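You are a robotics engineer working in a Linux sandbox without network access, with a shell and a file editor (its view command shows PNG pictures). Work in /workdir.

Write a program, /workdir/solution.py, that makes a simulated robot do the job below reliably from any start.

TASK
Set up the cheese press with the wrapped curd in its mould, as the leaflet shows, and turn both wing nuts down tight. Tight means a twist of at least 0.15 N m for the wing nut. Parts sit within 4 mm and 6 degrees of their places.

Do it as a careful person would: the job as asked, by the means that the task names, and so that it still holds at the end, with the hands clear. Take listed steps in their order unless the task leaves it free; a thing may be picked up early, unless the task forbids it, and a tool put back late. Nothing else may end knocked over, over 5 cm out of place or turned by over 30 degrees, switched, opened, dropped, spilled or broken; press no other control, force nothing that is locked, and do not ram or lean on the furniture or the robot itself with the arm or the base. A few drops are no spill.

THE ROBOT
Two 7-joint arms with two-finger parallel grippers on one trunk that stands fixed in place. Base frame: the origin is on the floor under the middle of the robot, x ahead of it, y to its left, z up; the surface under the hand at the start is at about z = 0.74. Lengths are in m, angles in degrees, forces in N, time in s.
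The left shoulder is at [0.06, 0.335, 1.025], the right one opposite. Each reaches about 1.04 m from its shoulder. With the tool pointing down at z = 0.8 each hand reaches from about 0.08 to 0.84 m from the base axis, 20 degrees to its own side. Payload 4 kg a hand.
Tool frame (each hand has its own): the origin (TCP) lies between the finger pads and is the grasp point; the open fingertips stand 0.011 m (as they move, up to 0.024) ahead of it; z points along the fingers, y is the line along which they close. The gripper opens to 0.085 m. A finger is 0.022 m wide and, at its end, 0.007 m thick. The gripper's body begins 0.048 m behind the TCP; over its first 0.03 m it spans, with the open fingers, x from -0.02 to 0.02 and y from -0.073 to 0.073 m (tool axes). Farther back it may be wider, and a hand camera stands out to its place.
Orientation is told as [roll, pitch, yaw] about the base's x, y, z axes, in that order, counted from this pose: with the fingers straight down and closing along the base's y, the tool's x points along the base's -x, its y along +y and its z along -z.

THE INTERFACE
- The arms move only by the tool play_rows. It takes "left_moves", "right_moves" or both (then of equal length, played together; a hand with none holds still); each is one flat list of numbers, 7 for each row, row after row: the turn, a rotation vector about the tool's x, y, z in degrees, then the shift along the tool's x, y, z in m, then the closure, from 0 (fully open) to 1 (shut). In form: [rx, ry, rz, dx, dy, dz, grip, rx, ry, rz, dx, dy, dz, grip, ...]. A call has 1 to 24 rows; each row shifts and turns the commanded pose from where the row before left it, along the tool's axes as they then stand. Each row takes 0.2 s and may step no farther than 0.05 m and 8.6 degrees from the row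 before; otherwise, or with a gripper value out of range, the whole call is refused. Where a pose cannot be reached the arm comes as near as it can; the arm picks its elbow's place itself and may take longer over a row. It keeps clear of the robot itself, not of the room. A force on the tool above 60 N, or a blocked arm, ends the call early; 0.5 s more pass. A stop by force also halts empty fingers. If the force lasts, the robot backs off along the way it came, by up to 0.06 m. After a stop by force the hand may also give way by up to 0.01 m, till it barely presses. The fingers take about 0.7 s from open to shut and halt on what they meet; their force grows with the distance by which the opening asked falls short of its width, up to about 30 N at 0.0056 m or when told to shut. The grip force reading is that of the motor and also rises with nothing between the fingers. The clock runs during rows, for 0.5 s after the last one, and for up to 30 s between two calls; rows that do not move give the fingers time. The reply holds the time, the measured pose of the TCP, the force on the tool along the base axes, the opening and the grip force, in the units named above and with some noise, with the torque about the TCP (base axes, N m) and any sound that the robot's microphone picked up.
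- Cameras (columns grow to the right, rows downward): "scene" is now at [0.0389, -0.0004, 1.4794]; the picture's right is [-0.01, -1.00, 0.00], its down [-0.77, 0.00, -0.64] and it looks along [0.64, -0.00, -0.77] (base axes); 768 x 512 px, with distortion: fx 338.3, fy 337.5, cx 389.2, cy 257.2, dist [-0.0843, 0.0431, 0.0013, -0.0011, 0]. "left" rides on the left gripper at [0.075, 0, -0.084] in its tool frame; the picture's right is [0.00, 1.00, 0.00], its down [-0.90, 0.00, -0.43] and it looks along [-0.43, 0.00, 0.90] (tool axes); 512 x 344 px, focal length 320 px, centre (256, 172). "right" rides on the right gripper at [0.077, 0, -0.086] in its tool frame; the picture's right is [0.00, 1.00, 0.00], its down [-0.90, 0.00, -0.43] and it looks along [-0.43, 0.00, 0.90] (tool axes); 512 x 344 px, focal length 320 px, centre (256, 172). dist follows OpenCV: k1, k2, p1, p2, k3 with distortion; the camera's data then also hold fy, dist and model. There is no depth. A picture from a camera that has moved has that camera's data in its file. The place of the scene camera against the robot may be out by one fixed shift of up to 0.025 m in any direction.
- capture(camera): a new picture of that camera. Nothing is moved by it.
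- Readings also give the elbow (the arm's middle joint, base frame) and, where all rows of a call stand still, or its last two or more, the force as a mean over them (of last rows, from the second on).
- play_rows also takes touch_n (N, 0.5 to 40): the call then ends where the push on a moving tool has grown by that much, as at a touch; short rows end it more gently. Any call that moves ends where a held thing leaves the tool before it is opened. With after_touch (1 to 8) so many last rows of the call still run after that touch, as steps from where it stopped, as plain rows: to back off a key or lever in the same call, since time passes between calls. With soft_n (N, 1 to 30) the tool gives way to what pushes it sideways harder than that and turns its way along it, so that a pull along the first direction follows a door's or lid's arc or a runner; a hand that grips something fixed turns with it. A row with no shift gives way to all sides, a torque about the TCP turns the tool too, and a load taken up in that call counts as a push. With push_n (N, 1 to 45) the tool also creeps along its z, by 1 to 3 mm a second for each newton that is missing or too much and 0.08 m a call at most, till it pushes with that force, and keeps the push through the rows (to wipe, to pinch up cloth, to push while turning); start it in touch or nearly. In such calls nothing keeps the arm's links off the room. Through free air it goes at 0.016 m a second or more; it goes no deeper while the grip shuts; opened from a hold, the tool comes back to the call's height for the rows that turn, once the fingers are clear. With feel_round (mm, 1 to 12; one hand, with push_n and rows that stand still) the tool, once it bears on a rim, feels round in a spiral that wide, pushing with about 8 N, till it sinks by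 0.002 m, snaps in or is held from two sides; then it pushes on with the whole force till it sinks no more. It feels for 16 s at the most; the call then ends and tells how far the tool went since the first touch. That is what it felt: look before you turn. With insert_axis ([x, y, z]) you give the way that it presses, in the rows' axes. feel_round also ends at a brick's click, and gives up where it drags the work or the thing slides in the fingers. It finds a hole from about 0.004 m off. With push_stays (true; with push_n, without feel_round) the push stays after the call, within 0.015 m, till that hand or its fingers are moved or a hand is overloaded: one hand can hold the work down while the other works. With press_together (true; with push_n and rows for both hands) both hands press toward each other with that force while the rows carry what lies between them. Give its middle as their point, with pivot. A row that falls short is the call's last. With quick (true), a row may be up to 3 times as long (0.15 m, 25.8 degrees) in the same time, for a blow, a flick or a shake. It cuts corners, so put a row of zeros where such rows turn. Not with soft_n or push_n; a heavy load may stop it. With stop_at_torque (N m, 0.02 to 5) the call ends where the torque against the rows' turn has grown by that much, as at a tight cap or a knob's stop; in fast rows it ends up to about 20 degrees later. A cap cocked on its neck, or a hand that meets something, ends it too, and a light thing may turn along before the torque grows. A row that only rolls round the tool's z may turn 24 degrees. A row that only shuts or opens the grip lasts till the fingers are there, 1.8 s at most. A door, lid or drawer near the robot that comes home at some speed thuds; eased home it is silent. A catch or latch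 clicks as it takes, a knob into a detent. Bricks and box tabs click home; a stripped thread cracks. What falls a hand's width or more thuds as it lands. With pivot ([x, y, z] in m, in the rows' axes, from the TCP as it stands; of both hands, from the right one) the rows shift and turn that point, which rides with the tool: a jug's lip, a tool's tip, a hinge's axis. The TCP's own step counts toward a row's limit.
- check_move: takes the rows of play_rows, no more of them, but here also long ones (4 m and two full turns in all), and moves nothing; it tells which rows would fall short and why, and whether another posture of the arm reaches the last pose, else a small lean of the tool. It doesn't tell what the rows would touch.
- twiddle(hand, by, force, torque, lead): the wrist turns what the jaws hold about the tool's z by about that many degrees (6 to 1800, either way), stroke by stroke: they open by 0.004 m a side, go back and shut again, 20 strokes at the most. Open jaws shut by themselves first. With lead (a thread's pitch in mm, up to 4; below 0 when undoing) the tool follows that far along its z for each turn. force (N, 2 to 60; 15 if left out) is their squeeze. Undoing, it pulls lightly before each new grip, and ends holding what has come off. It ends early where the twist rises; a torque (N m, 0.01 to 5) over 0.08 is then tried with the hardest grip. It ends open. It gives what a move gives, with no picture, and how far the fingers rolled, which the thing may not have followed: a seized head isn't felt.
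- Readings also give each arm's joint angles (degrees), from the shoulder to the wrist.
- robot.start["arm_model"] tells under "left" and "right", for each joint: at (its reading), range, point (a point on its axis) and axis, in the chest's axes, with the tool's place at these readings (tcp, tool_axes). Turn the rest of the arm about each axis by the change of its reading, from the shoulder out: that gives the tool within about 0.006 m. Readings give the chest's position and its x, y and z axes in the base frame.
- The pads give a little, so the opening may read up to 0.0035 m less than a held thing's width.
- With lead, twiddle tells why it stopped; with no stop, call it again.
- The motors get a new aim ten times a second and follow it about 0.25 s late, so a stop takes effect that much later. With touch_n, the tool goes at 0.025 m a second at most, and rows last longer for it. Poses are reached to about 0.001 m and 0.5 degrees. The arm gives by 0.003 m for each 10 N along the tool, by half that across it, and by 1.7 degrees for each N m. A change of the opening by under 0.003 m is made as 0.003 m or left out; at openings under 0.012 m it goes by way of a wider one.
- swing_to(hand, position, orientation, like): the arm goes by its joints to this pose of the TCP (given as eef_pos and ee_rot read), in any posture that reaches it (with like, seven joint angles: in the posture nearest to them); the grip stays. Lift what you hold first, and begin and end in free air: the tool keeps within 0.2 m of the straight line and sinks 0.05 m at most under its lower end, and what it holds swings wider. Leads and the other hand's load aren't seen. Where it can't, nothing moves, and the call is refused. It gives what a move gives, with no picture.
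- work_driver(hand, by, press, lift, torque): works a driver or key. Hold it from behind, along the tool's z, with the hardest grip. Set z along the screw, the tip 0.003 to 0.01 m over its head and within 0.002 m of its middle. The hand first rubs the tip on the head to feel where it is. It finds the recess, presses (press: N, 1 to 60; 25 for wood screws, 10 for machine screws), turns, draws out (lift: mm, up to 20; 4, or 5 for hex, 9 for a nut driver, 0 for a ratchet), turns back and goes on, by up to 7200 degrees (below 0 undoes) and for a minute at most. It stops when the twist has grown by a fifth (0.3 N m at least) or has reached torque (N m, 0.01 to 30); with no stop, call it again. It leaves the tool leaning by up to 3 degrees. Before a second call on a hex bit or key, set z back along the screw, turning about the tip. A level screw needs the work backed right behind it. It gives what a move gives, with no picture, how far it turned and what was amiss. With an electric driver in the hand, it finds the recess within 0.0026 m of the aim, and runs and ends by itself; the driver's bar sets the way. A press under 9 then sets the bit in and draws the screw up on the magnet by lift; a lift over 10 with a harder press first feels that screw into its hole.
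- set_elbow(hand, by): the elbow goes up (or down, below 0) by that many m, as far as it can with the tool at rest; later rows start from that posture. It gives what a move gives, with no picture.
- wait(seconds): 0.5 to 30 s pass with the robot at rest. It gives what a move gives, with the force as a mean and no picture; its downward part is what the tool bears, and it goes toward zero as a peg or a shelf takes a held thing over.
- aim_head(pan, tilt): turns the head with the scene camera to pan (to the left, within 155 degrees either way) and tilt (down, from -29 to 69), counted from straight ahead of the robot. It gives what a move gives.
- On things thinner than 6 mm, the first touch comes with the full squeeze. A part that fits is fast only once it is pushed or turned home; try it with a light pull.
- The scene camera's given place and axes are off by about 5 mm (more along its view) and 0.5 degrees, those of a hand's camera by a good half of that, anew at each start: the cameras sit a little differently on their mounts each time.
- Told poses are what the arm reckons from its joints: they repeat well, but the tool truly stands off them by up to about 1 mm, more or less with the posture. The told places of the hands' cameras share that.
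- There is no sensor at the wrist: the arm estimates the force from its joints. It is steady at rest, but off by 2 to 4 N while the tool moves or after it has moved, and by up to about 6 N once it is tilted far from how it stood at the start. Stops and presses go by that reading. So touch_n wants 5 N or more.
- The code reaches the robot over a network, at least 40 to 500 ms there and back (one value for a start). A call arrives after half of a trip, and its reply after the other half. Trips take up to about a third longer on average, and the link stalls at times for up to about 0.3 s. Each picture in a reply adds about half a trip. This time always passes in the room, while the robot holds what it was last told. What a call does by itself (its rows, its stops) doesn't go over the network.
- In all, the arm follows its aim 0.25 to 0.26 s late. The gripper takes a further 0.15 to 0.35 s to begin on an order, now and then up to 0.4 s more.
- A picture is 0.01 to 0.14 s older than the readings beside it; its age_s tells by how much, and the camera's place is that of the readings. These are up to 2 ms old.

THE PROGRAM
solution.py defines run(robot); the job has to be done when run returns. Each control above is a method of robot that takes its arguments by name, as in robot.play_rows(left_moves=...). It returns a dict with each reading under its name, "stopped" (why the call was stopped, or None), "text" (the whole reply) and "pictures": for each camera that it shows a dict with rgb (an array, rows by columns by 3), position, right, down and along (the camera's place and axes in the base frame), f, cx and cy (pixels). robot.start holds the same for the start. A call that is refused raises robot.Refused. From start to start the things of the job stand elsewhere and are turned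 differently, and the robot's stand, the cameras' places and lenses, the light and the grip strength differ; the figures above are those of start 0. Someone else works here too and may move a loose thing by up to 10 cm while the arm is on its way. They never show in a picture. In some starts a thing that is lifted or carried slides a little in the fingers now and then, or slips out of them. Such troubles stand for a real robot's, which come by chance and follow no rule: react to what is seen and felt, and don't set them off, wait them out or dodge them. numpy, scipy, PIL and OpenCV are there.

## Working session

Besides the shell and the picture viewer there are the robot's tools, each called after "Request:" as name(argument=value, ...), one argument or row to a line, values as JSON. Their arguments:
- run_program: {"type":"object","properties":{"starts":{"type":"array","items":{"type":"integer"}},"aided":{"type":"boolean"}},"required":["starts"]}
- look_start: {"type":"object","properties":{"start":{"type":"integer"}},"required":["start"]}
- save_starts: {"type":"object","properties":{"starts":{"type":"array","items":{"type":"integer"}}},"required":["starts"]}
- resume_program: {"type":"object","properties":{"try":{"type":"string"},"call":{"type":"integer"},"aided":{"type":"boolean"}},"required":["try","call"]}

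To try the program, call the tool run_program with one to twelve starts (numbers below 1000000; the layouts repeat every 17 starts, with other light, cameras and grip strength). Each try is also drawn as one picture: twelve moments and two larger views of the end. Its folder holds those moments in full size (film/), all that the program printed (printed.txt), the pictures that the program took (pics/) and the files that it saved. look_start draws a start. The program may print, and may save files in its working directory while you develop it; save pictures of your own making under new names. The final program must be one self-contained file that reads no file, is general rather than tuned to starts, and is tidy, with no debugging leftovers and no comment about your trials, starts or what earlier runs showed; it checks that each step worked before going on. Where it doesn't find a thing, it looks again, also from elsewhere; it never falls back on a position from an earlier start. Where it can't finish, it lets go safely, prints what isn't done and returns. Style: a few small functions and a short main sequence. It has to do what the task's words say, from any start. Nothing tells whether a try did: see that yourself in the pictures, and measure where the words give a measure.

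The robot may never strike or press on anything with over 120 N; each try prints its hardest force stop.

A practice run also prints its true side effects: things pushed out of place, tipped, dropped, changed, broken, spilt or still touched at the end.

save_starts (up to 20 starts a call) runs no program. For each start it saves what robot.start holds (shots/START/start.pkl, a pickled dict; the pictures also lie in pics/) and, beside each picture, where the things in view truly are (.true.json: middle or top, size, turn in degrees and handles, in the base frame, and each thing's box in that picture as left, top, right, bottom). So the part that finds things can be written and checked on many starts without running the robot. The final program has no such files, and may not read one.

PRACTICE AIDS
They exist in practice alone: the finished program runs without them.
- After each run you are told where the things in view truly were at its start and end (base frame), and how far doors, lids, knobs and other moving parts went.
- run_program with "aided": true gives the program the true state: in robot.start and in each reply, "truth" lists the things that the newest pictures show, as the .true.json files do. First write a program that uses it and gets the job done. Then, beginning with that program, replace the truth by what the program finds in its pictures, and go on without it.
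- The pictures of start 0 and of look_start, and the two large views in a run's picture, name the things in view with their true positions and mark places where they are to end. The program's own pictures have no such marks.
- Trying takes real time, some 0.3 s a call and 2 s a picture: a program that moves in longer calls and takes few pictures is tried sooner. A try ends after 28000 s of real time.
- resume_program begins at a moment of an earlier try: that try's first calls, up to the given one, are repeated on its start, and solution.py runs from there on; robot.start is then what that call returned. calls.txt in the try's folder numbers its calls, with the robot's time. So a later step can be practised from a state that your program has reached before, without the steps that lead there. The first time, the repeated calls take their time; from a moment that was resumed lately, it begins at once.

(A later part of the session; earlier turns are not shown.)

```bash
cd /workdir; cat data/t21a.txt data/t21b.txt; grep -v "jaw 0.0[3-9]" runs/022_start0/log.txt | cut -c1-210 | head -150
```

```text
1 basL g0 l0/0 e2/2 0s | at 0.36,0.04 | disL g0 l0/0 e1/7 2s | mouR g0 l0/0 e0/3 1s | curR g0 l0/0 e3/15 2s | folL g0 l0/0 e2/3 1s | bloL g0 l0/0 e1/2 1s | barL g0 l0/0 e0/21 0s | *nutR g1 l16/60 e1/0 11s t15 | nutR g0 l0/0 e2/36 2s | *nutR g1 l13/60 e17/1 11s t15 | nutR g0 l0/0 e0/35 2s
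2 basR g0 l15/15 e1/2 1s | at 0.36,0.15 | disL g0 l0/0 e2/6 2s | mouR g0 l0/0 e2/2 1s | curR g0 l0/0 e1/15 2s | folL g0 l15/0 e1/6 2s | bloL g0 l0/0 e2/9 2s | barL g0 l0/0 e2/31 1s | *nutR g1 l19/60 e5/1 14s t15 | nutR g0 l0/0 e0/35 2s | *nutR g1 l16/60 e9/2 8s t15 | nutR g0 l0/0 e1/35 2s
3 basL g0 l0/0 e2/2 0s | at 0.32,0.02 | disL g0 l0/0 e1/7 1s | mouR g0 l0/0 e0/3 1s | curR g0 l0/0 e3/15 2s | folL g0 l16/0 e1/1 1s | bloL g0 l0/0 e3/2 2s | barL g0 l0/0 e1/20 0s | *nutR g1 l13/60 e7/0 14s t15 | nutR g0 l0/0 e1/40 2s | *nutR g1 l5/15 e15/1 4s t0 | nutR g0 l0/0 e1/33 2s
4 basR g0 l0/0 e1/3 0s | at 0.39,0.03 | disL g0 l0/0 e1/5 2s | mouR g0 l0/0 e2/2 1s | curR g0 l0/0 e2/17 2s | folL g0 l0/0 e1/1 1s | bloL g0 l0/0 e0/2 2s | barR g0 l4/0 e1/22 0s | *nutR g2 l4/0 e9/0 12s t90 | *nutR g1 l15/75 e0/1 16s t0 | nutR g0 l0/0 e2/33 4s | *nutR g1 l1/75 e1/3 15s t15 | nutR g0 l0/0 e1/34 2s
5 basR g0 l0/0 e3/3 1s | at 0.35,0.03 | disL g0 l0/0 e0/6 4s | mouR g0 l0/0 e0/1 2s | curR g0 l0/0 e2/17 3s | folL g0 l0/0 e1/1 3s | bloL g0 l0/0 e2/3 2s | barR g0 l0/0 e1/20 0s | *nutR g1 l2/75 e10/0 13s t15 | nutR g0 l0/0 e3/33 2s | *nutR g1 l1/75 e63/0 5s t15 | nutR g0 l0/0 e2/37 2s
6 basL g0 l0/0 e2/2 0s | at 0.34,0.02 | disL g0 l0/0 e1/7 2s | mouR g0 l0/0 e0/3 1s | curR g0 l0/0 e3/15 2s | folL g0 l0/0 e2/3 1s | bloL g0 l0/0 e1/2 2s | barL g0 l0/0 e0/21 0s | *nutR g1 l1/75 e10/5 15s t15 | nutR g0 l0/0 e2/38 2s | *nutR g1 l14/60 e1/3 17s t15 | nutR g0 l0/0 e1/33 2s
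7 basR g0 l1/0 e2/2 0s | at 0.32,0.03 | disL g0 l0/0 e1/7 2s | mouL g0 l0/0 e0/3 1s | curR g0 l0/0 e3/15 2s | folL g0 l0/0 e2/3 1s | bloL g0 l7/15 e6/6 4s | barL g0 l0/0 e2/24 0s | *nutR g1 l12/60 e2/0 13s t15 | nutR g0 l0/0 e2/33 2s | *nutR g1 l10/60 e21/2 20s t15 | nutR g0 l0/0 e2/42 2s
8 basL g0 l0/0 e2/2 0s | at 0.33,0.07 | disL g0 l0/0 e1/7 2s | mouR g0 l0/0 e7/3 1s | curR g0 l0/0 e3/15 2s | folL g0 l0/0 e2/5 1s | bloL g0 l0/0 e1/4 1s | barL g0 l0/0 e1/23 0s | *nutR g1 l17/60 e7/0 12s t15 | nutR g0 l0/0 e2/35 2s | *nut: NONE 6s
9 basR g0 l0/0 e0/2 0s | at 0.33,0.04 | disL g0 l0/0 e2/4 2s | mouR g0 l0/0 e3/2 1s | curR g0 l0/0 e2/15 2s | folL g0 l0/0 e1/2 1s | bloL g0 l10/15 e4/8 5s | barR g0 l0/0 e0/23 0s | *nutR g1 l1/75 e2/16 10s t15 | nutR g0 l0/0 e2/36 2s | *nutR g1 l6/75 e25/2 13s t15 | nutR g0 l0/0 e1/32 3s
10 basL g0 l0/0 e2/2 0s | at 0.35,0.11 | disL g0 l0/0 e1/7 2s | mouR g0 l16/30 e3/8 4s | curR g0 l0/0 e2/15 2s | folL g0 l0/0 e1/5 1s | bloL g0 l0/0 e2/6 1s | barL g0 l0/0 e0/26 0s | *nutR g1 l16/60 e40/3 14s t15 | nutR g0 l0/0 e2/34 2s | *nutR g1 l17/60 e9/1 7s t15 | nutR g0 l0/0 e2/35 2s
11 basR g0 l0/0 e3/1 0s | at 0.39,0.02 | disL g0 l0/0 e3/4 2s | mouR g0 l16/30 e12/7 4s | curR g0 l0/0 e2/16 2s | folL g0 l0/0 e3/1 1s | bloL g0 l0/0 e1/3 2s | barR g0 l4/0 e1/13 1s | *nutR g1 l16/60 e5/1 12s t15 | nutR g0 l0/0 e2/35 2s | *nutR g1 l15/75 e4/7 12s t0 | nutR g0 l0/0 e3/34 2s
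12 basL g0 l0/0 e2/2 0s | at 0.37,0.04 | disL g0 l0/0 e1/7 2s | mouR g0 l0/0 e0/3 1s | curR g0 l4/15 e1/17 5s | folL g0 l2/15 e3/3 7s | bloL g0 l0/0 e1/4 3s | barR g0 l0/0 e2/24 1s | *nutR g1 l8/0 e8/1 29s t90 | *nutR g1 l0/75 e2/9 22s t15 | nutR g0 l0/0 e1/35 2s | *nutR g1 l3/75 e1/3 16s t15 | nutR g0 l0/0 e2/34 2s
13 basL g0 l0/0 e2/2 0s | at 0.39,0.12 | disL g0 l9/0 e3/6 2s | mouR g0 l15/15 e1/1 4s | curR g0 l10/15 e1/19 3s | folL g0 l0/0 e2/1 1s | bloL g0 l0/0 e3/3 1s | barL g0 l0/0 e1/22 0s | *nutR g1 l15/60 e8/3 20s t15 | nutR g0 l0/0 e2/33 2s | *nutR g1 l13/60 e20/3 16s t15 | nutR g0 l0/0 e0/33 2s
14 basR g0 l0/0 e2/2 0s | at 0.38,0.04 | disL g0 l0/0 e1/7 2s | mouR g0 l0/0 e0/3 1s | curR g0 l0/0 e3/15 2s | folL g0 l18/0 e2/1 2s | bloL g0 l22/0 e1/2 3s | barR g0 l5/0 e1/14 0s | *nutR g1 l8/75 e3/5 12s t15 | nutR g0 l0/0 e1/33 2s | *nutR g1 l16/75 e4/5 13s t0 | nutR g0 l0/0 e0/35 2s
15 basR g0 l15/15 e2/2 1s | at 0.40,0.03 | disL g0 l0/0 e2/6 2s | mouR g0 l15/15 e1/2 3s | curR g0 l0/0 e0/15 2s | folL g0 l2/15 e2/3 3s | bloL g0 l0/0 e1/2 2s | barR g0 l0/0 e2/15 0s | *nutR g1 l6/75 e0/15 15s t15 | nutR g0 l0/0 e2/35 2s | *nutR g1 l2/75 e43/10 8s t15 | nutR g0 l0/0 e1/34 2s
16 basL g0 l0/0 e10/2 0s | at 0.39,0.03 | disL g0 l0/0 e1/7 2s | mouR g0 l19/30 e6/9 4s | curR g0 l0/0 e3/16 2s | folL g0 l0/0 e2/0 1s | bloL g0 l0/0 e1/2 1s | barL g0 l4/0 e0/20 0s | *nutR g1 l2/75 e49/1 11s t15 | nutR g0 l0/0 e1/33 2s | *nutR g1 l18/60 e15/1 10s t15 | nutR g0 l0/0 e1/34 2s
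[30 34s p6]   fit 0.81 n0 v6  lens left [  1.   -2.  -11.8] [ 0.01 -0.09  0.01]
[58 62s p12]   fit 0.74 n0 v6  lens right [0.1 3.5 3.1] [ 0.13 -0.04 -0.13]
[61 68s p12] search 0.55 15s board [ 0.6012 -0.02    0.7377] tilt 0.0 yaw 93.1 ERR [-1.8  0.  -1.8] foot -2.3 true tilt 0 yaw -87.0
[61 68s p12]   fit 0.68 n1 v12 board [ 0.6013 -0.0205  0.7377] tilt 0.0 yaw 93.2 ERR [-1.7 -0.5 -1.8] foot -2.3 true tilt 0 yaw -87.0 lens right [-0.2  3.7  3. ] [ 0.24  0.08 -0.17] lens left [  1.1  -2.1 -11.7
[61 68s p12] search 0.77 10s base [ 0.6315 -0.019   0.7483] tilt 0.0 yaw 93.3 ERR [-0.5 -1.  -0.5] foot -0.7 true tilt 0 yaw -87.0
[61 68s p12] search 0.86 7s bar [ 0.5169 -0.0254  0.7588] tilt 0.0 yaw 93.2 ERR [-1.1 -0.4 -0.1] foot -0.2 true tilt 0 yaw -87.0
[61 68s p12] search 0.73 2s dish [0.6291 0.2069 0.7482] tilt 0.0 yaw -0.0 ERR [-0.9 -0.1 -0.8] foot -0.8 true tilt 0 yaw -87.0
[61 68s p12] search 0.83 2s mould [ 0.6616 -0.1927  0.7487] tilt 0.0 yaw -0.0 ERR [-0.4 -0.7 -0.3] foot -0.3 true tilt 0 yaw -87.0
[61 68s p12] search 0.71 2s follower [0.4671 0.2306 0.7484] tilt 0.0 yaw -0.0 ERR [-0.9 -0.4 -0.4] foot -0.6 true tilt 0 yaw -164.0
[61 68s p12] search 0.60 2s curd [ 0.4937 -0.3125  0.7496] tilt 0.0 yaw -0.0 ERR [-1.3 -0.5  0.8] foot 0.6 true tilt 0 yaw -176.0
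[61 68s p12] search 0.88 2s block [0.4723 0.1044 0.7481] tilt 0.0 yaw 0.0 ERR [-0.7 -0.6 -0.9] foot -0.9 true tilt 0 yaw -175.0
[61 68s p12] search 0.64 4s nut [ 0.6473 -0.29    0.7579] tilt 87.0 yaw -82.0 ERR [-1.  -0.5  0.5] foot 0.5 true tilt 90 yaw -81.0
[61 68s p12] search 0.59 4s nut [ 0.4849 -0.1672  0.7585] tilt 89.1 yaw 41.8 ERR [-1.5 -0.6  0.7] foot 1.1 true tilt 90 yaw 42.0
[61 68s p12] ===== place_base real 129 cpu 53
[75 116s p15] search 0.69 6s base [ 0.631  -0.0194  0.7473] tilt 0.0 yaw 93.1 ERR [-1.  -1.4 -1.5] foot -1.7 true tilt 0 yaw -87.0
[75 116s p15] plan base 0s right grip 0 | [ 0.6352 -0.0973  0.8938] lean 0 q [  6.  55. -40.  57.  33.  78. -37.] | [0.3335 0.1022 0.8865] lean 0 q [ 35.  42. -40.  86.  29.  63. 102.]
[80 131s p16]   fit 0.69 n1 v1 base [ 0.6319 -0.0191  0.7473] tilt 0.0 yaw 93.1 ERR [-0.1 -1.1 -1.5] foot -1.7 true tilt 0 yaw -87.0
[84 139s p16] lower ends -0.2 above; z 0.8936 F [-0.5 -0.8  0.6] q [ 12.  52. -22.  57.  18.  74. -29.]
[85 140s p16] jaw 0.0000 width 0.0078 gf 29.6
[88 143s p17]   fit 0.69 n1 v1 base [ 0.6323 -0.0219  0.7624] tilt 1.4 yaw 93.2 ERR [-0.   0.1 -0.4] foot -2.0 true tilt 1 yaw -87.0
[88 143s p17]   hold [  2.6 -75.1 146.5] [ 126.5 -126.6    2.1] w 0.0078
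[93 154s p17]     play_rows stopped in row 10 (right hand): the force on the tool changed by as much as was asked; the commanded pose now lies on the row's line, as far along as the tool got
[94 156s p17]     play_rows stopped in row 3 (right hand): the force on the tool changed by as much as was asked; the commanded pose now lies on the row's line, as far along as the tool got
[94 156s p17] lower ends 7.2 above; z 0.8857 F [ 0.1  0.6 -2.7] q [ 26.  52. -63.  85.  48.  73.  89.]
[115 184s p21]   fit 0.67 n1 v4 base [0.337  0.0239 0.7383] tilt 0.0 yaw -85.8 ERR [-1.  -1.1 -1.5] foot -1.7 true tilt 0 yaw 94.0
[115 184s p21]   fit 0.62 n1 v4 base [0.337  0.0238 0.7398] tilt 0.0 yaw -85.6 ERR [-1.  -1.2  0. ] foot -0.2 true tilt 0 yaw 94.0 lens right [-0.7  4.   2.8] [ 0.16  0.22 -0.34]
[115 184s p21] ===== put_on dish real 252 cpu 62
[139 217s p25]   fit 0.72 n1 v4 base [0.3381 0.0248 0.7405] tilt 0.0 yaw -85.7 ERR [ 0.1 -0.2  0.7] foot 0.5 true tilt 0 yaw 94.0
[139 217s p25]   fit 0.73 n1 v4 base [0.338  0.0248 0.7398] tilt 0.0 yaw -85.7 ERR [-0.  -0.2  0. ] foot -0.2 true tilt 0 yaw 94.0 lens left [  1.3  -1.7 -11.7] [ 0.06 -0.13  0.04]
[151 233s p28] search 0.68 3s dish [0.6297 0.2071 0.7493] tilt 0.0 yaw 0.0 ERR [-0.3  0.1  0.3] foot 0.3 true tilt 0 yaw -87.0
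[151 233s p28] plan dish 2s left grip 0 | [0.6822 0.2071 0.7797] lean 0 q [ -5.  65. -40.  59.  39.  67.  58.] | [0.3903 0.0287 0.7962] lean 0 q [ 17.  45. -40. 104.  40.  45.   8.]
[152 240s p28] jaw 0.0200 width 0.0196 gf 0.1
[157 245s p29]   fit 0.64 n1 v1 dish [0.6297 0.2077 0.7493] tilt 0.0 yaw 0.0 ERR [-0.3  0.7  0.3] foot 0.3 true tilt 0 yaw -87.0
[161 251s p29] lower ends 0.2 above; z 0.7799 F [ 0.9 -1.3  3.6] q [  3.  60. -19.  60.  18.  62.  69.]
[162 252s p29] jaw 0.0000 width 0.0044 gf 26.9
[165 255s p30]   fit 0.58 n1 v1 dish [0.6303 0.2089 0.7633] tilt 0.3 yaw 0.1 ERR [0.3 0.9 0.3] foot -0.0 true tilt 0 yaw -87.0
[165 255s p30]   hold [-1.8 51.9 31.6] [-126.5  127.4    0.1] w 0.0044
[173 266s p31]   fit 0.57 n1 v1 dish [0.3378 0.0263 0.7857] tilt 0.4 yaw 4.4 ERR [-0.3  1.3 -0.3] foot 0.3 true tilt 1 yaw -83.0
[173 266s p31]   hold [-1.6 51.9 32.3] [-126.6  127.5   -0. ] w 0.0044
[173 266s p31]   fit 0.59 n1 v1 base [0.3385 0.0252 0.7398] tilt 0.0 yaw -85.8 ERR [0.5 0.2 0. ] foot -0.2 true tilt 0 yaw 94.0
[178 270s p32]   fit 0.59 n1 v1 dish [0.3381 0.0258 0.7798] tilt 0.2 yaw 3.9 ERR [ 0.1  0.8 -0.2] foot 0.6 true tilt 1 yaw -83.0
[178 270s p32]   hold [-1.8 51.9 32.6] [-126.6  127.5    0.2] w 0.0044
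[178 270s p32]   fit 0.58 n1 v1 base [0.3387 0.0252 0.7398] tilt 0.0 yaw -85.8 ERR [0.7 0.2 0. ] foot -0.2 true tilt 0 yaw 94.0
[182 276s p32] lower ends 1.2 above; z 0.7972 F [0.7 0.3 3.5] q [ 29.  40. -19. 104.  19.  39.  28.]
[183 278s p32] jaw 0.0200 width 0.0200 gf 0.1
[201 299s p36]   fit 0.73 n1 v4 base [0.338  0.0249 0.7401] tilt 0.0 yaw -85.7 ERR [-0.  -0.1  0.3] foot 0.1 true tilt 0 yaw 94.0
[201 299s p36]   fit 0.74 n1 v4 base [0.338  0.0249 0.7398] tilt 0.0 yaw -85.7 ERR [-0.  -0.1 -0. ] foot -0.2 true tilt 0 yaw 94.0 lens left [  1.1  -1.8 -11.5] [ 0.07 -0.1   0.03]
[201 299s p36] seated True [ 0.4  1.4 25.8] dish [0.3394 0.0246 0.7656] tilt 0.0 yaw 3.8 ERR [ 0.4 -0.4 -0.4] foot -0.4 true tilt 0 yaw -83.0
[201 299s p36] ===== put_on mould real 394 cpu 72
[224 331s p40]   fit 0.68 n2 v4 base [0.337  0.0237 0.7401] tilt 0.0 yaw -85.6 ERR [-1.  -1.3  0.3] foot 0.1 true tilt 0 yaw 94.0
[224 331s p40]   fit 0.60 n1 v4 base [0.3371 0.0237 0.7405] tilt 0.0 yaw -85.4 ERR [-0.9 -1.3  0.7] foot 0.5 true tilt 0 yaw 94.0 lens right [-0.9  3.9  2.4] [ 0.12  0.26 -0.51]
[224 331s p40]   press 0.69 rel [ 0.4  1.3 25.7] dish [0.3383 0.0234 0.7662] tilt 0.3 yaw 3.9 ERR [-0.6 -1.6  0.2] foot -0.1 true tilt 0 yaw -83.0
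[239 353s p43] search 0.56 2s mould [ 0.6609 -0.1928  0.7485] tilt 0.0 yaw 0.0 ERR [-1.1 -0.8 -0.5] foot -0.5 true tilt 0 yaw -87.0
[239 353s p43] plan mould 1s right grip 0 | [ 0.6609 -0.1928  0.8088] lean 0 q [  -4.   61.  -40.   64.   37.   68. -124.] | [0.3383 0.0234 0.8308] lean 0 q [ 26.  41. -40. 102.  34.  49. -47.]
[244 362s p44]   fit 0.69 n1 v1 mould [ 0.6618 -0.1933  0.7485] tilt 0.0 yaw 0.0 ERR [-0.2 -1.3 -0.5] foot -0.5 true tilt 0 yaw -87.0
[248 369s p44] lower ends -1.2 above; z 0.8076 F [ 0.5 -1.1  0.7] q [  12.   54.   -1.   65.    0.   61. -103.]
[252 373s p45]   fit 0.60 n1 v1 mould [ 0.6601 -0.1932  0.7648] tilt 0.4 yaw 0.0 ERR [-0.8 -1.4  0.8] foot 0.6 true tilt 0 yaw -87.0
[252 373s p45]   hold [ 0.6 -0.1 57.7] [ 127.2 -127.3    0.3] w 0.0588
[257 380s p46]   fit 0.62 n1 v1 mould [0.3367 0.0224 0.8022] tilt 0.4 yaw 124.5 ERR [-1.1 -0.4  1.2] foot 1.0 true tilt 0 yaw 38.0
[257 380s p46]   hold [-1.1 -0.6 57.6] [-127.2  127.3   -0.6] w 0.0588
[257 380s p46]   fit 0.56 n2 v1 base [0.3374 0.0243 0.7405] tilt 0.0 yaw -85.3 ERR [-0.6 -0.7  0.7] foot 0.5 true tilt 0 yaw 94.0
[262 385s p47]   fit 0.64 n1 v1 mould [0.3383 0.0243 0.79  ] tilt 0.3 yaw 124.5 ERR [-0.5 -0.8  1. ] foot 1.9 true tilt 1 yaw 38.0
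[262 385s p47]   hold [-1.1 -0.6 57.6] [-127.2  127.3   -0.6] w 0.0588
[262 385s p47]   fit 0.57 n2 v1 base [0.3376 0.0243 0.7405] tilt 0.0 yaw -85.3 ERR [-0.4 -0.7  0.7] foot 0.5 true tilt 0 yaw 94.0
[266 391s p47]     play_rows stopped in row 8 (right hand): the force on the tool changed by as much as was asked; the commanded pose now lies on the row's line, as far along as the tool got
[266 391s p47] lower ends 2.9 above; z 0.8290 F [ 0.5 -1.8  0.9] q [ 31.  39. -32. 103.  28.  46. -41.]
[285 414s p51]   fit 0.68 n2 v4 base [0.337  0.0238 0.7406] tilt 0.0 yaw -85.3 ERR [-1.  -1.2  0.8] foot 0.6 true tilt 0 yaw 94.0
[285 414s p51]   fit 0.58 n1 v4 base [0.337  0.0238 0.7411] tilt 0.0 yaw -85.3 ERR [-1.  -1.2  1.3] foot 1.1 true tilt 0 yaw 94.0 lens right [-0.5  3.9  1.9] [ 0.07  0.21 -0.56]
[285 414s p51]   press 0.68 rel [ 0.5  1.3 25.8] dish [0.3383 0.0234 0.7669] tilt 0.4 yaw 4.0 ERR [-0.6 -1.5  0.9] foot 0.5 true tilt 0 yaw -83.0
[285 414s p51] seated True [ 0.1  1.9 29.6] mould [0.3389 0.0238 0.7706] tilt 0.0 yaw 125.1 ERR [-1.1 -1.2  0.6] foot 0.6 true tilt 0 yaw 38.0
[285 414s p51] ===== put_on curd real 525 cpu 81
[298 434s p54] search 0.35 2s curd [ 0.4934 -0.3128  0.7495] tilt 0.0 yaw -0.0 ERR [-1.5 -0.8  0.6] foot 0.5 true tilt 0 yaw -176.0
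[298 434s p54] search 0.35 3s curd [ 0.4935 -0.3128  0.7494] tilt 0.0 yaw -0.0 ERR [-1.5 -0.8  0.6] foot 0.4 true tilt 0 yaw -176.0
[298 434s p54] PRINT Trying again: the curd was not found
[324 463s p60]   fit 0.73 n0 v6  lens right [0.  4.2 3.3] [ 0.35  0.04 -0.19]
[357 496s p66]   fit 0.79 n0 v6  lens left [  1.1  -1.9 -11.7] [ 0.06 -0.15  0.02]
[363 505s p66] search 0.58 13s board [ 0.6019 -0.0203  0.7374] tilt 0.0 yaw 93.2 ERR [-1.1 -0.3 -2.1] foot -2.6 true tilt 0 yaw -87.0
[363 505s p66]   fit 0.68 n1 v12 board [ 0.6017 -0.0203  0.7374] tilt 0.0 yaw 93.2 ERR [-1.3 -0.3 -2.1] foot -2.6 true tilt 0 yaw -87.0 lens right [0.1 4.2 3.3] [ 0.36  0.03 -0.18] lens left [  1.   -2.1 -11.6]
[363 505s p66] search 0.89 7s bar [ 0.5174 -0.0254  0.7588] tilt 0.0 yaw 93.2 ERR [-0.6 -0.4 -0.1] foot -0.2 true tilt 0 yaw -87.0
[363 505s p66] search 0.71 2s follower [0.4676 0.2304 0.7483] tilt 0.0 yaw 0.0 ERR [-0.4 -0.6 -0.5] foot -0.7 true tilt 0 yaw -164.0
[363 505s p66] search 0.61 2s curd [ 0.4939 -0.3123  0.7493] tilt 0.0 yaw -0.0 ERR [-1.  -0.3  0.4] foot 0.3 true tilt 0 yaw -176.0
[363 505s p66] search 0.88 2s block [0.4729 0.1042 0.7484] tilt 0.0 yaw 0.0 ERR [-0.1 -0.8 -0.6] foot -0.6 true tilt 0 yaw -175.0
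[363 505s p66] search 0.54 4s nut [ 0.6483 -0.2936  0.7624] tilt 87.6 yaw -83.5 ERR [-1.  -1.8  4.9] foot 11.0 true tilt 90 yaw -81.0
[363 505s p66] search 0.58 4s nut [ 0.4834 -0.1689  0.7573] tilt 89.4 yaw 42.5 ERR [ 0.  -0.3 -0.6] foot 5.8 true tilt 90 yaw 42.0
[384 561s p70]   fit 0.75 n3 v4 base [0.3382 0.0248 0.7406] tilt 0.0 yaw -85.7 ERR [ 0.2 -0.2  0.8] foot 0.6 true tilt 0 yaw 94.0
[384 561s p70]   fit 0.72 n1 v4 base [0.3381 0.0247 0.7401] tilt 0.0 yaw -85.7 ERR [ 0.1 -0.3  0.3] foot 0.1 true tilt 0 yaw 94.0 lens left [  1.2  -1.9 -11.7] [ 0.03 -0.12 -0.02]
[384 561s p70]   press 0.74 rel [ 0.4  1.5 26.1] dish [0.3396 0.0245 0.7661] tilt 0.3 yaw 3.5 ERR [ 0.7 -0.5  0.1] foot -0.1 true tilt 0 yaw -83.0
[384 561s p70]   press 0.80 rel [ 0.1  2.  30.3] mould [0.3401 0.0248 0.7704] tilt 0.1 yaw 124.7 ERR [ 0.1 -0.3  0.4] foot 0.4 true tilt 0 yaw 38.0
[407 592s p74]   fit 0.67 n3 v4 base [0.3369 0.0239 0.7377] tilt 0.0 yaw -85.8 ERR [-1.1 -1.1 -2.1] foot -2.3 true tilt 0 yaw 94.0
[407 592s p74]   fit 0.58 n1 v4 base [0.3369 0.0238 0.7393] tilt 0.0 yaw -85.6 ERR [-1.1 -1.2 -0.5] foot -0.7 true tilt 0 yaw 94.0 lens right [-0.6  4.4  3.3] [ 0.28  0.2  -0.26]
[407 592s p74]   press 0.67 rel [ 0.5  1.4 25.9] dish [0.3383 0.0234 0.7652] tilt 0.4 yaw 3.3 ERR [-0.6 -1.5 -0.8] foot -1.2 true tilt 0 yaw -83.0
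[407 592s p74]   press 0.76 rel [ 0.2  2.1 30. ] mould [0.339  0.0238 0.7693] tilt 0.1 yaw 124.5 ERR [-1.  -1.2 -0.7] foot -0.7 true tilt 0 yaw 38.0
[420 612s p77] search 0.38 2s curd [ 0.4935 -0.3127  0.7492] tilt 0.0 yaw -0.0 ERR [-1.5 -0.7  0.4] foot 0.2 true tilt 0 yaw -176.0
[420 612s p77] plan curd 2s right grip 0 | [ 0.4935 -0.3127  0.794 ] lean 0 q [-24.  45. -40. 107.  41.  44.  36.] | [0.339  0.0238 0.8621] lean 0 q [ 26.  38. -40. 100.  30.  53.  91.]
[425 622s p78]   fit 0.41 n1 v1 curd [ 0.4933 -0.3119  0.7492] tilt 0.0 yaw -0.0 ERR [-1.7  0.1  0.4] foot 0.2 true tilt 0 yaw -176.0
[429 628s p78] lower ends -0.6 above; z 0.7934 F [ 0.5 -0.7  0.7] q [-27.  47. -45. 107.  45.  46.  33.]
[430 630s p78]     play_rows stopped in row 1 (right hand): the held thing left the tool; the commanded pose is now the measured one
[433 633s p79]   fit 0.46 n1 v1 curd [ 0.4914 -0.3129  0.7609] tilt 1.7 yaw -0.0 ERR [-1.6 -1.5 -1.9] foot -2.7 true tilt 0 yaw -176.0
[433 633s p79]   hold [-0.2 -1.4 47.6] [-141.7 -108.8    1.5] w 0.0462
[441 644s p80]   fit 0.46 n1 v1 curd [0.338  0.0225 0.8466] tilt 1.5 yaw 94.4 ERR [ 0.4 -1.9 -2.2] foot -2.9 true tilt 0 yaw -81.0
[441 644s p80]   hold [ 1.  -0.7 47.6] [142.7 109.5  -2.6] w 0.0462
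[441 644s p80]   fit 0.61 n3 v1 base [0.3369 0.0235 0.7393] tilt 0.0 yaw -85.6 ERR [-1.1 -1.5 -0.5] foot -0.7 true tilt 0 yaw 94.0
[446 649s p81]   fit 0.47 n1 v1 curd [0.3395 0.0236 0.8413] tilt 0.5 yaw 94.0 ERR [ 0.4 -2.5 -2.5] foot -1.8 true tilt 2 yaw -82.0
[446 649s p81]   hold [ 1.  -1.  47.4] [142.5 109.4  -2.6] w 0.0462
[446 649s p81]   fit 0.60 n3 v1 base [0.3368 0.0233 0.7393] tilt 0.0 yaw -85.7 ERR [-1.2 -1.7 -0.5] foot -0.7 true tilt 0 yaw 94.0
[450 655s p81] lower ends -1.0 above; z 0.8616 F [ 0.6 -1.3  0.5] q [ 16.  51. -66.  99.  52.  68.  72.]
[470 682s p85]   fit 0.69 n3 v4 base [0.337  0.0239 0.7397] tilt 0.0 yaw -85.6 ERR [-1.  -1.1 -0.1] foot -0.3 true tilt 0 yaw 94.0
[470 682s p85]   fit 0.59 n1 v4 base [0.3371 0.0237 0.7398] tilt 0.0 yaw -85.4 ERR [-0.9 -1.3  0. ] foot -0.2 true tilt 0 yaw 94.0 lens right [-0.5  3.9  2.9] [ 0.19  0.19 -0.42]
[470 682s p85]   press 0.65 rel [ 0.5  1.3 26. ] dish [0.3385 0.0234 0.7658] tilt 0.5 yaw 3.3 ERR [-0.4 -1.6 -0.2] foot -0.7 true tilt 0 yaw -83.0
[470 682s p85]   press 0.79 rel [-0.2  1.7 29.8] mould [0.3388 0.0241 0.7697] tilt 0.1 yaw 124.5 ERR [-1.3 -0.8 -0.3] foot -0.4 true tilt 0 yaw 38.0
[470 682s p85] seated True [-1.8  1.3 35. ] curd [0.3382 0.0256 0.7748] tilt 0.0 yaw -85.7 ERR [-0.8 -1.4 -1. ] foot -1.2 true tilt 0 yaw -81.0
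[470 682s p85] ===== put_on follower real 849 cpu 136
[493 716s p89]   fit 0.76 n4 v4 base [0.3379 0.0248 0.7399] tilt 0.0 yaw -85.7 ERR [-0.1 -0.2  0.1] foot -0.1 true tilt 0 yaw 94.0
[493 716s p89]   fit 0.70 n1 v4 base [0.3379 0.0248 0.74  ] tilt 0.0 yaw -85.7 ERR [-0.1 -0.2  0.2] foot 0.0 true tilt 0 yaw 94.0 lens left [  1.3  -1.7 -11.7] [ 0.04 -0.13  0.04]
[493 716s p89]   press 0.73 rel [ 0.4  1.5 26.1] dish [0.3394 0.0245 0.7661] tilt 0.4 yaw 3.1 ERR [ 0.4 -0.5  0.1] foot -0.2 true tilt 0 yaw -83.0
[493 716s p89]   press 0.83 rel [-0.5  1.7 30.4] mould [0.3395 0.0254 0.7704] tilt 0.1 yaw 124.3 ERR [-0.4  0.3  0.4] foot 0.3 true tilt 0 yaw 38.0
[493 716s p89]   press 0.74 rel [-1.8  1.2 35.1] curd [0.339  0.0266 0.7751] tilt 0.2 yaw -85.9 ERR [ 0.  -0.3 -0.7] foot -1.0 true tilt 0 yaw -81.0
[506 733s p92] search 0.74 4s follower [0.4679 0.2304 0.7504] tilt 0.0 yaw -0.0 ERR [-0.1 -0.6  1.6] foot 1.4 true tilt 0 yaw -164.0
[506 733s p92] plan follower 1s left grip 0 | [0.4679 0.2304 0.7989] lean 0 q [-13.  43. -40. 110.  40.  43. -35.] | [0.3395 0.0254 0.8645] lean 0 q [ 20.  34. -40. 107.  28.  49. 102.]
[511 746s p93]   fit 0.73 n1 v1 follower [0.4681 0.2304 0.7504] tilt 0.0 yaw -0.0 ERR [ 0.1 -0.6  1.6] foot 1.4 true tilt 0 yaw -164.0
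[515 752s p93] lower ends 0.2 above; z 0.7991 F [-0.8 -1.   1.5] q [ 22.  36.  12. 111. -12.  35.  13.]
[516 753s p93] jaw 0.0000 width 0.0159 gf 29.8
[519 756s p94]   fit 0.63 n1 v1 follower [0.4676 0.2304 0.7651] tilt 0.8 yaw -0.0 ERR [-0.3 -0.4  1.2] foot 0.8 true tilt 0 yaw -164.0
[519 756s p94]   hold [-0.3  0.7 48.8] [177.4 -23.2   0.1] w 0.0159
[526 766s p95]   fit 0.67 n1 v1 follower [0.3395 0.0251 0.8498] tilt 1.1 yaw -160.6 ERR [0.8 0.2 0.9] foot 0.3 true tilt 1 yaw 35.0
[526 766s p95]   hold [ 0.1 -0.2 49.3] [178.2 -23.3  -1.2] w 0.0159
[526 766s p95]   fit 0.72 n4 v1 base [0.3385 0.0248 0.74  ] tilt 0.0 yaw -85.5 ERR [ 0.5 -0.2  0.2] foot 0.0 true tilt 0 yaw 94.0
[531 771s p96]   fit 0.69 n1 v1 follower [0.3403 0.026  0.8414] tilt 1.3 yaw -160.6 ERR [ 0.  -0.6  0.6] foot 0.9 true tilt 1 yaw 35.0
[531 771s p96]   hold [-0.2 -0.3 49.5] [-177.9   23.3    0.9] w 0.0159
[531 771s p96]   fit 0.67 n4 v1 base [0.3385 0.0246 0.74  ] tilt 0.0 yaw -85.6 ERR [ 0.5 -0.4  0.2] foot 0.0 true tilt 0 yaw 94.0
[535 778s p96]     play_rows stopped in row 10 (left hand): the force on the tool changed by as much as was asked; the commanded pose now lies on the row's line, as far along as the tool got
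[535 778s p96] lower ends 2.3 above; z 0.8658 F [-0.3 -0.3  0.9] q [ 29.  30. -26. 107.  18.  47. 111.]
[536 779s p96] jaw 0.0240 width 0.0248 gf 0.1
[554 799s p100]   fit 0.74 n4 v4 base [0.3381 0.0246 0.7402] tilt 0.0 yaw -85.7 ERR [ 0.1 -0.4  0.4] foot 0.2 true tilt 0 yaw 94.0
[554 799s p100]   fit 0.72 n1 v4 base [0.3379 0.0248 0.74  ] tilt 0.0 yaw -85.6 ERR [-0.1 -0.2  0.2] foot 0.0 true tilt 0 yaw 94.0 lens left [  1.2  -1.8 -11.8] [ 0.04 -0.1  -0.02]
[554 799s p100]   press 0.72 rel [ 0.3  1.4 26.2] dish [0.3394 0.0245 0.7662] tilt 0.5 yaw 3.1 ERR [ 0.4 -0.5  0.2] foot -0.2 true tilt 0 yaw -83.0
[554 799s p100]   press 0.82 rel [ 0.1  1.9 30.4] mould [0.3398 0.0248 0.7704] tilt 0.1 yaw 124.3 ERR [-0.1 -0.3  0.4] foot 0.3 true tilt 0 yaw 38.0
[554 799s p100]   press 0.08 rel [-1.6  1.3 35.2] curd [0.3392 0.0265 0.7753] tilt 0.2 yaw -85.9 ERR [ 0.2 -0.5 -0.6] foot -0.8 true tilt 0 yaw -80.0
[554 799s p100] seated True [ 0.3  2.2 76.7] follower [0.3401 0.0246 0.8168] tilt 0.0 yaw -160.6 ERR [ 0.1 -0.4  0.9] foot 0.8 true tilt 0 yaw 35.0
[554 799s p100] ===== put_on block real 989 cpu 147
[566 815s p103] search 0.85 0s block [0.4732 0.1046 0.7499] tilt 0.0 yaw 0.0 ERR [ 0.2 -0.4  0.9] foot 0.9 true tilt 0 yaw -175.0
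[566 815s p103] plan block 1s left grip 0 | [0.4732 0.1046 0.7886] lean 0 q [  4.  48. -40. 100.  41.  47.  27.] | [0.3401 0.0246 0.8687] lean 0 q [ 20.  33. -40. 107.  28.  50. -63.]
[571 822s p104]   fit 0.79 n1 v1 block [0.4731 0.1046 0.7499] tilt 0.0 yaw 0.0 ERR [ 0.1 -0.4  0.9] foot 0.9 true tilt 0 yaw -175.0
[575 829s p104] lower ends 0.2 above; z 0.7888 F [-0.2 -1.3  0.8] q [ 17.  42. -18. 100.  19.  41.  45.]
[579 833s p105]   fit 0.75 n1 v1 block [0.4729 0.1052 0.7637] tilt 0.4 yaw 0.0 ERR [-0.1  0.1  0.7] foot 0.6 true tilt 0 yaw -175.0
[579 833s p105]   hold [-0.7  0.2 39.4] [-126.8  127.2   -0.8] w 0.0396
[587 842s p106]   fit 0.71 n1 v1 block [0.3398 0.0242 0.8697] tilt 0.5 yaw 79.9 ERR [-0.1  0.1  1.7] foot 1.5 true tilt 0 yaw -95.0
[587 842s p106]   hold [-0.5  0.4 38.5] [-126.7  127.1   -0.4] w 0.0396
[587 842s p106]   fit 0.69 n5 v1 base [0.3379 0.0246 0.74  ] tilt 0.0 yaw -85.7 ERR [-0.1 -0.4  0.2] foot 0.0 true tilt 0 yaw 94.0
[591 846s p107]   fit 0.70 n1 v1 block [0.3405 0.0249 0.862 ] tilt 0.3 yaw 80.4 ERR [ 0.5 -0.   2. ] foot 1.9 true tilt 0 yaw -94.0
```

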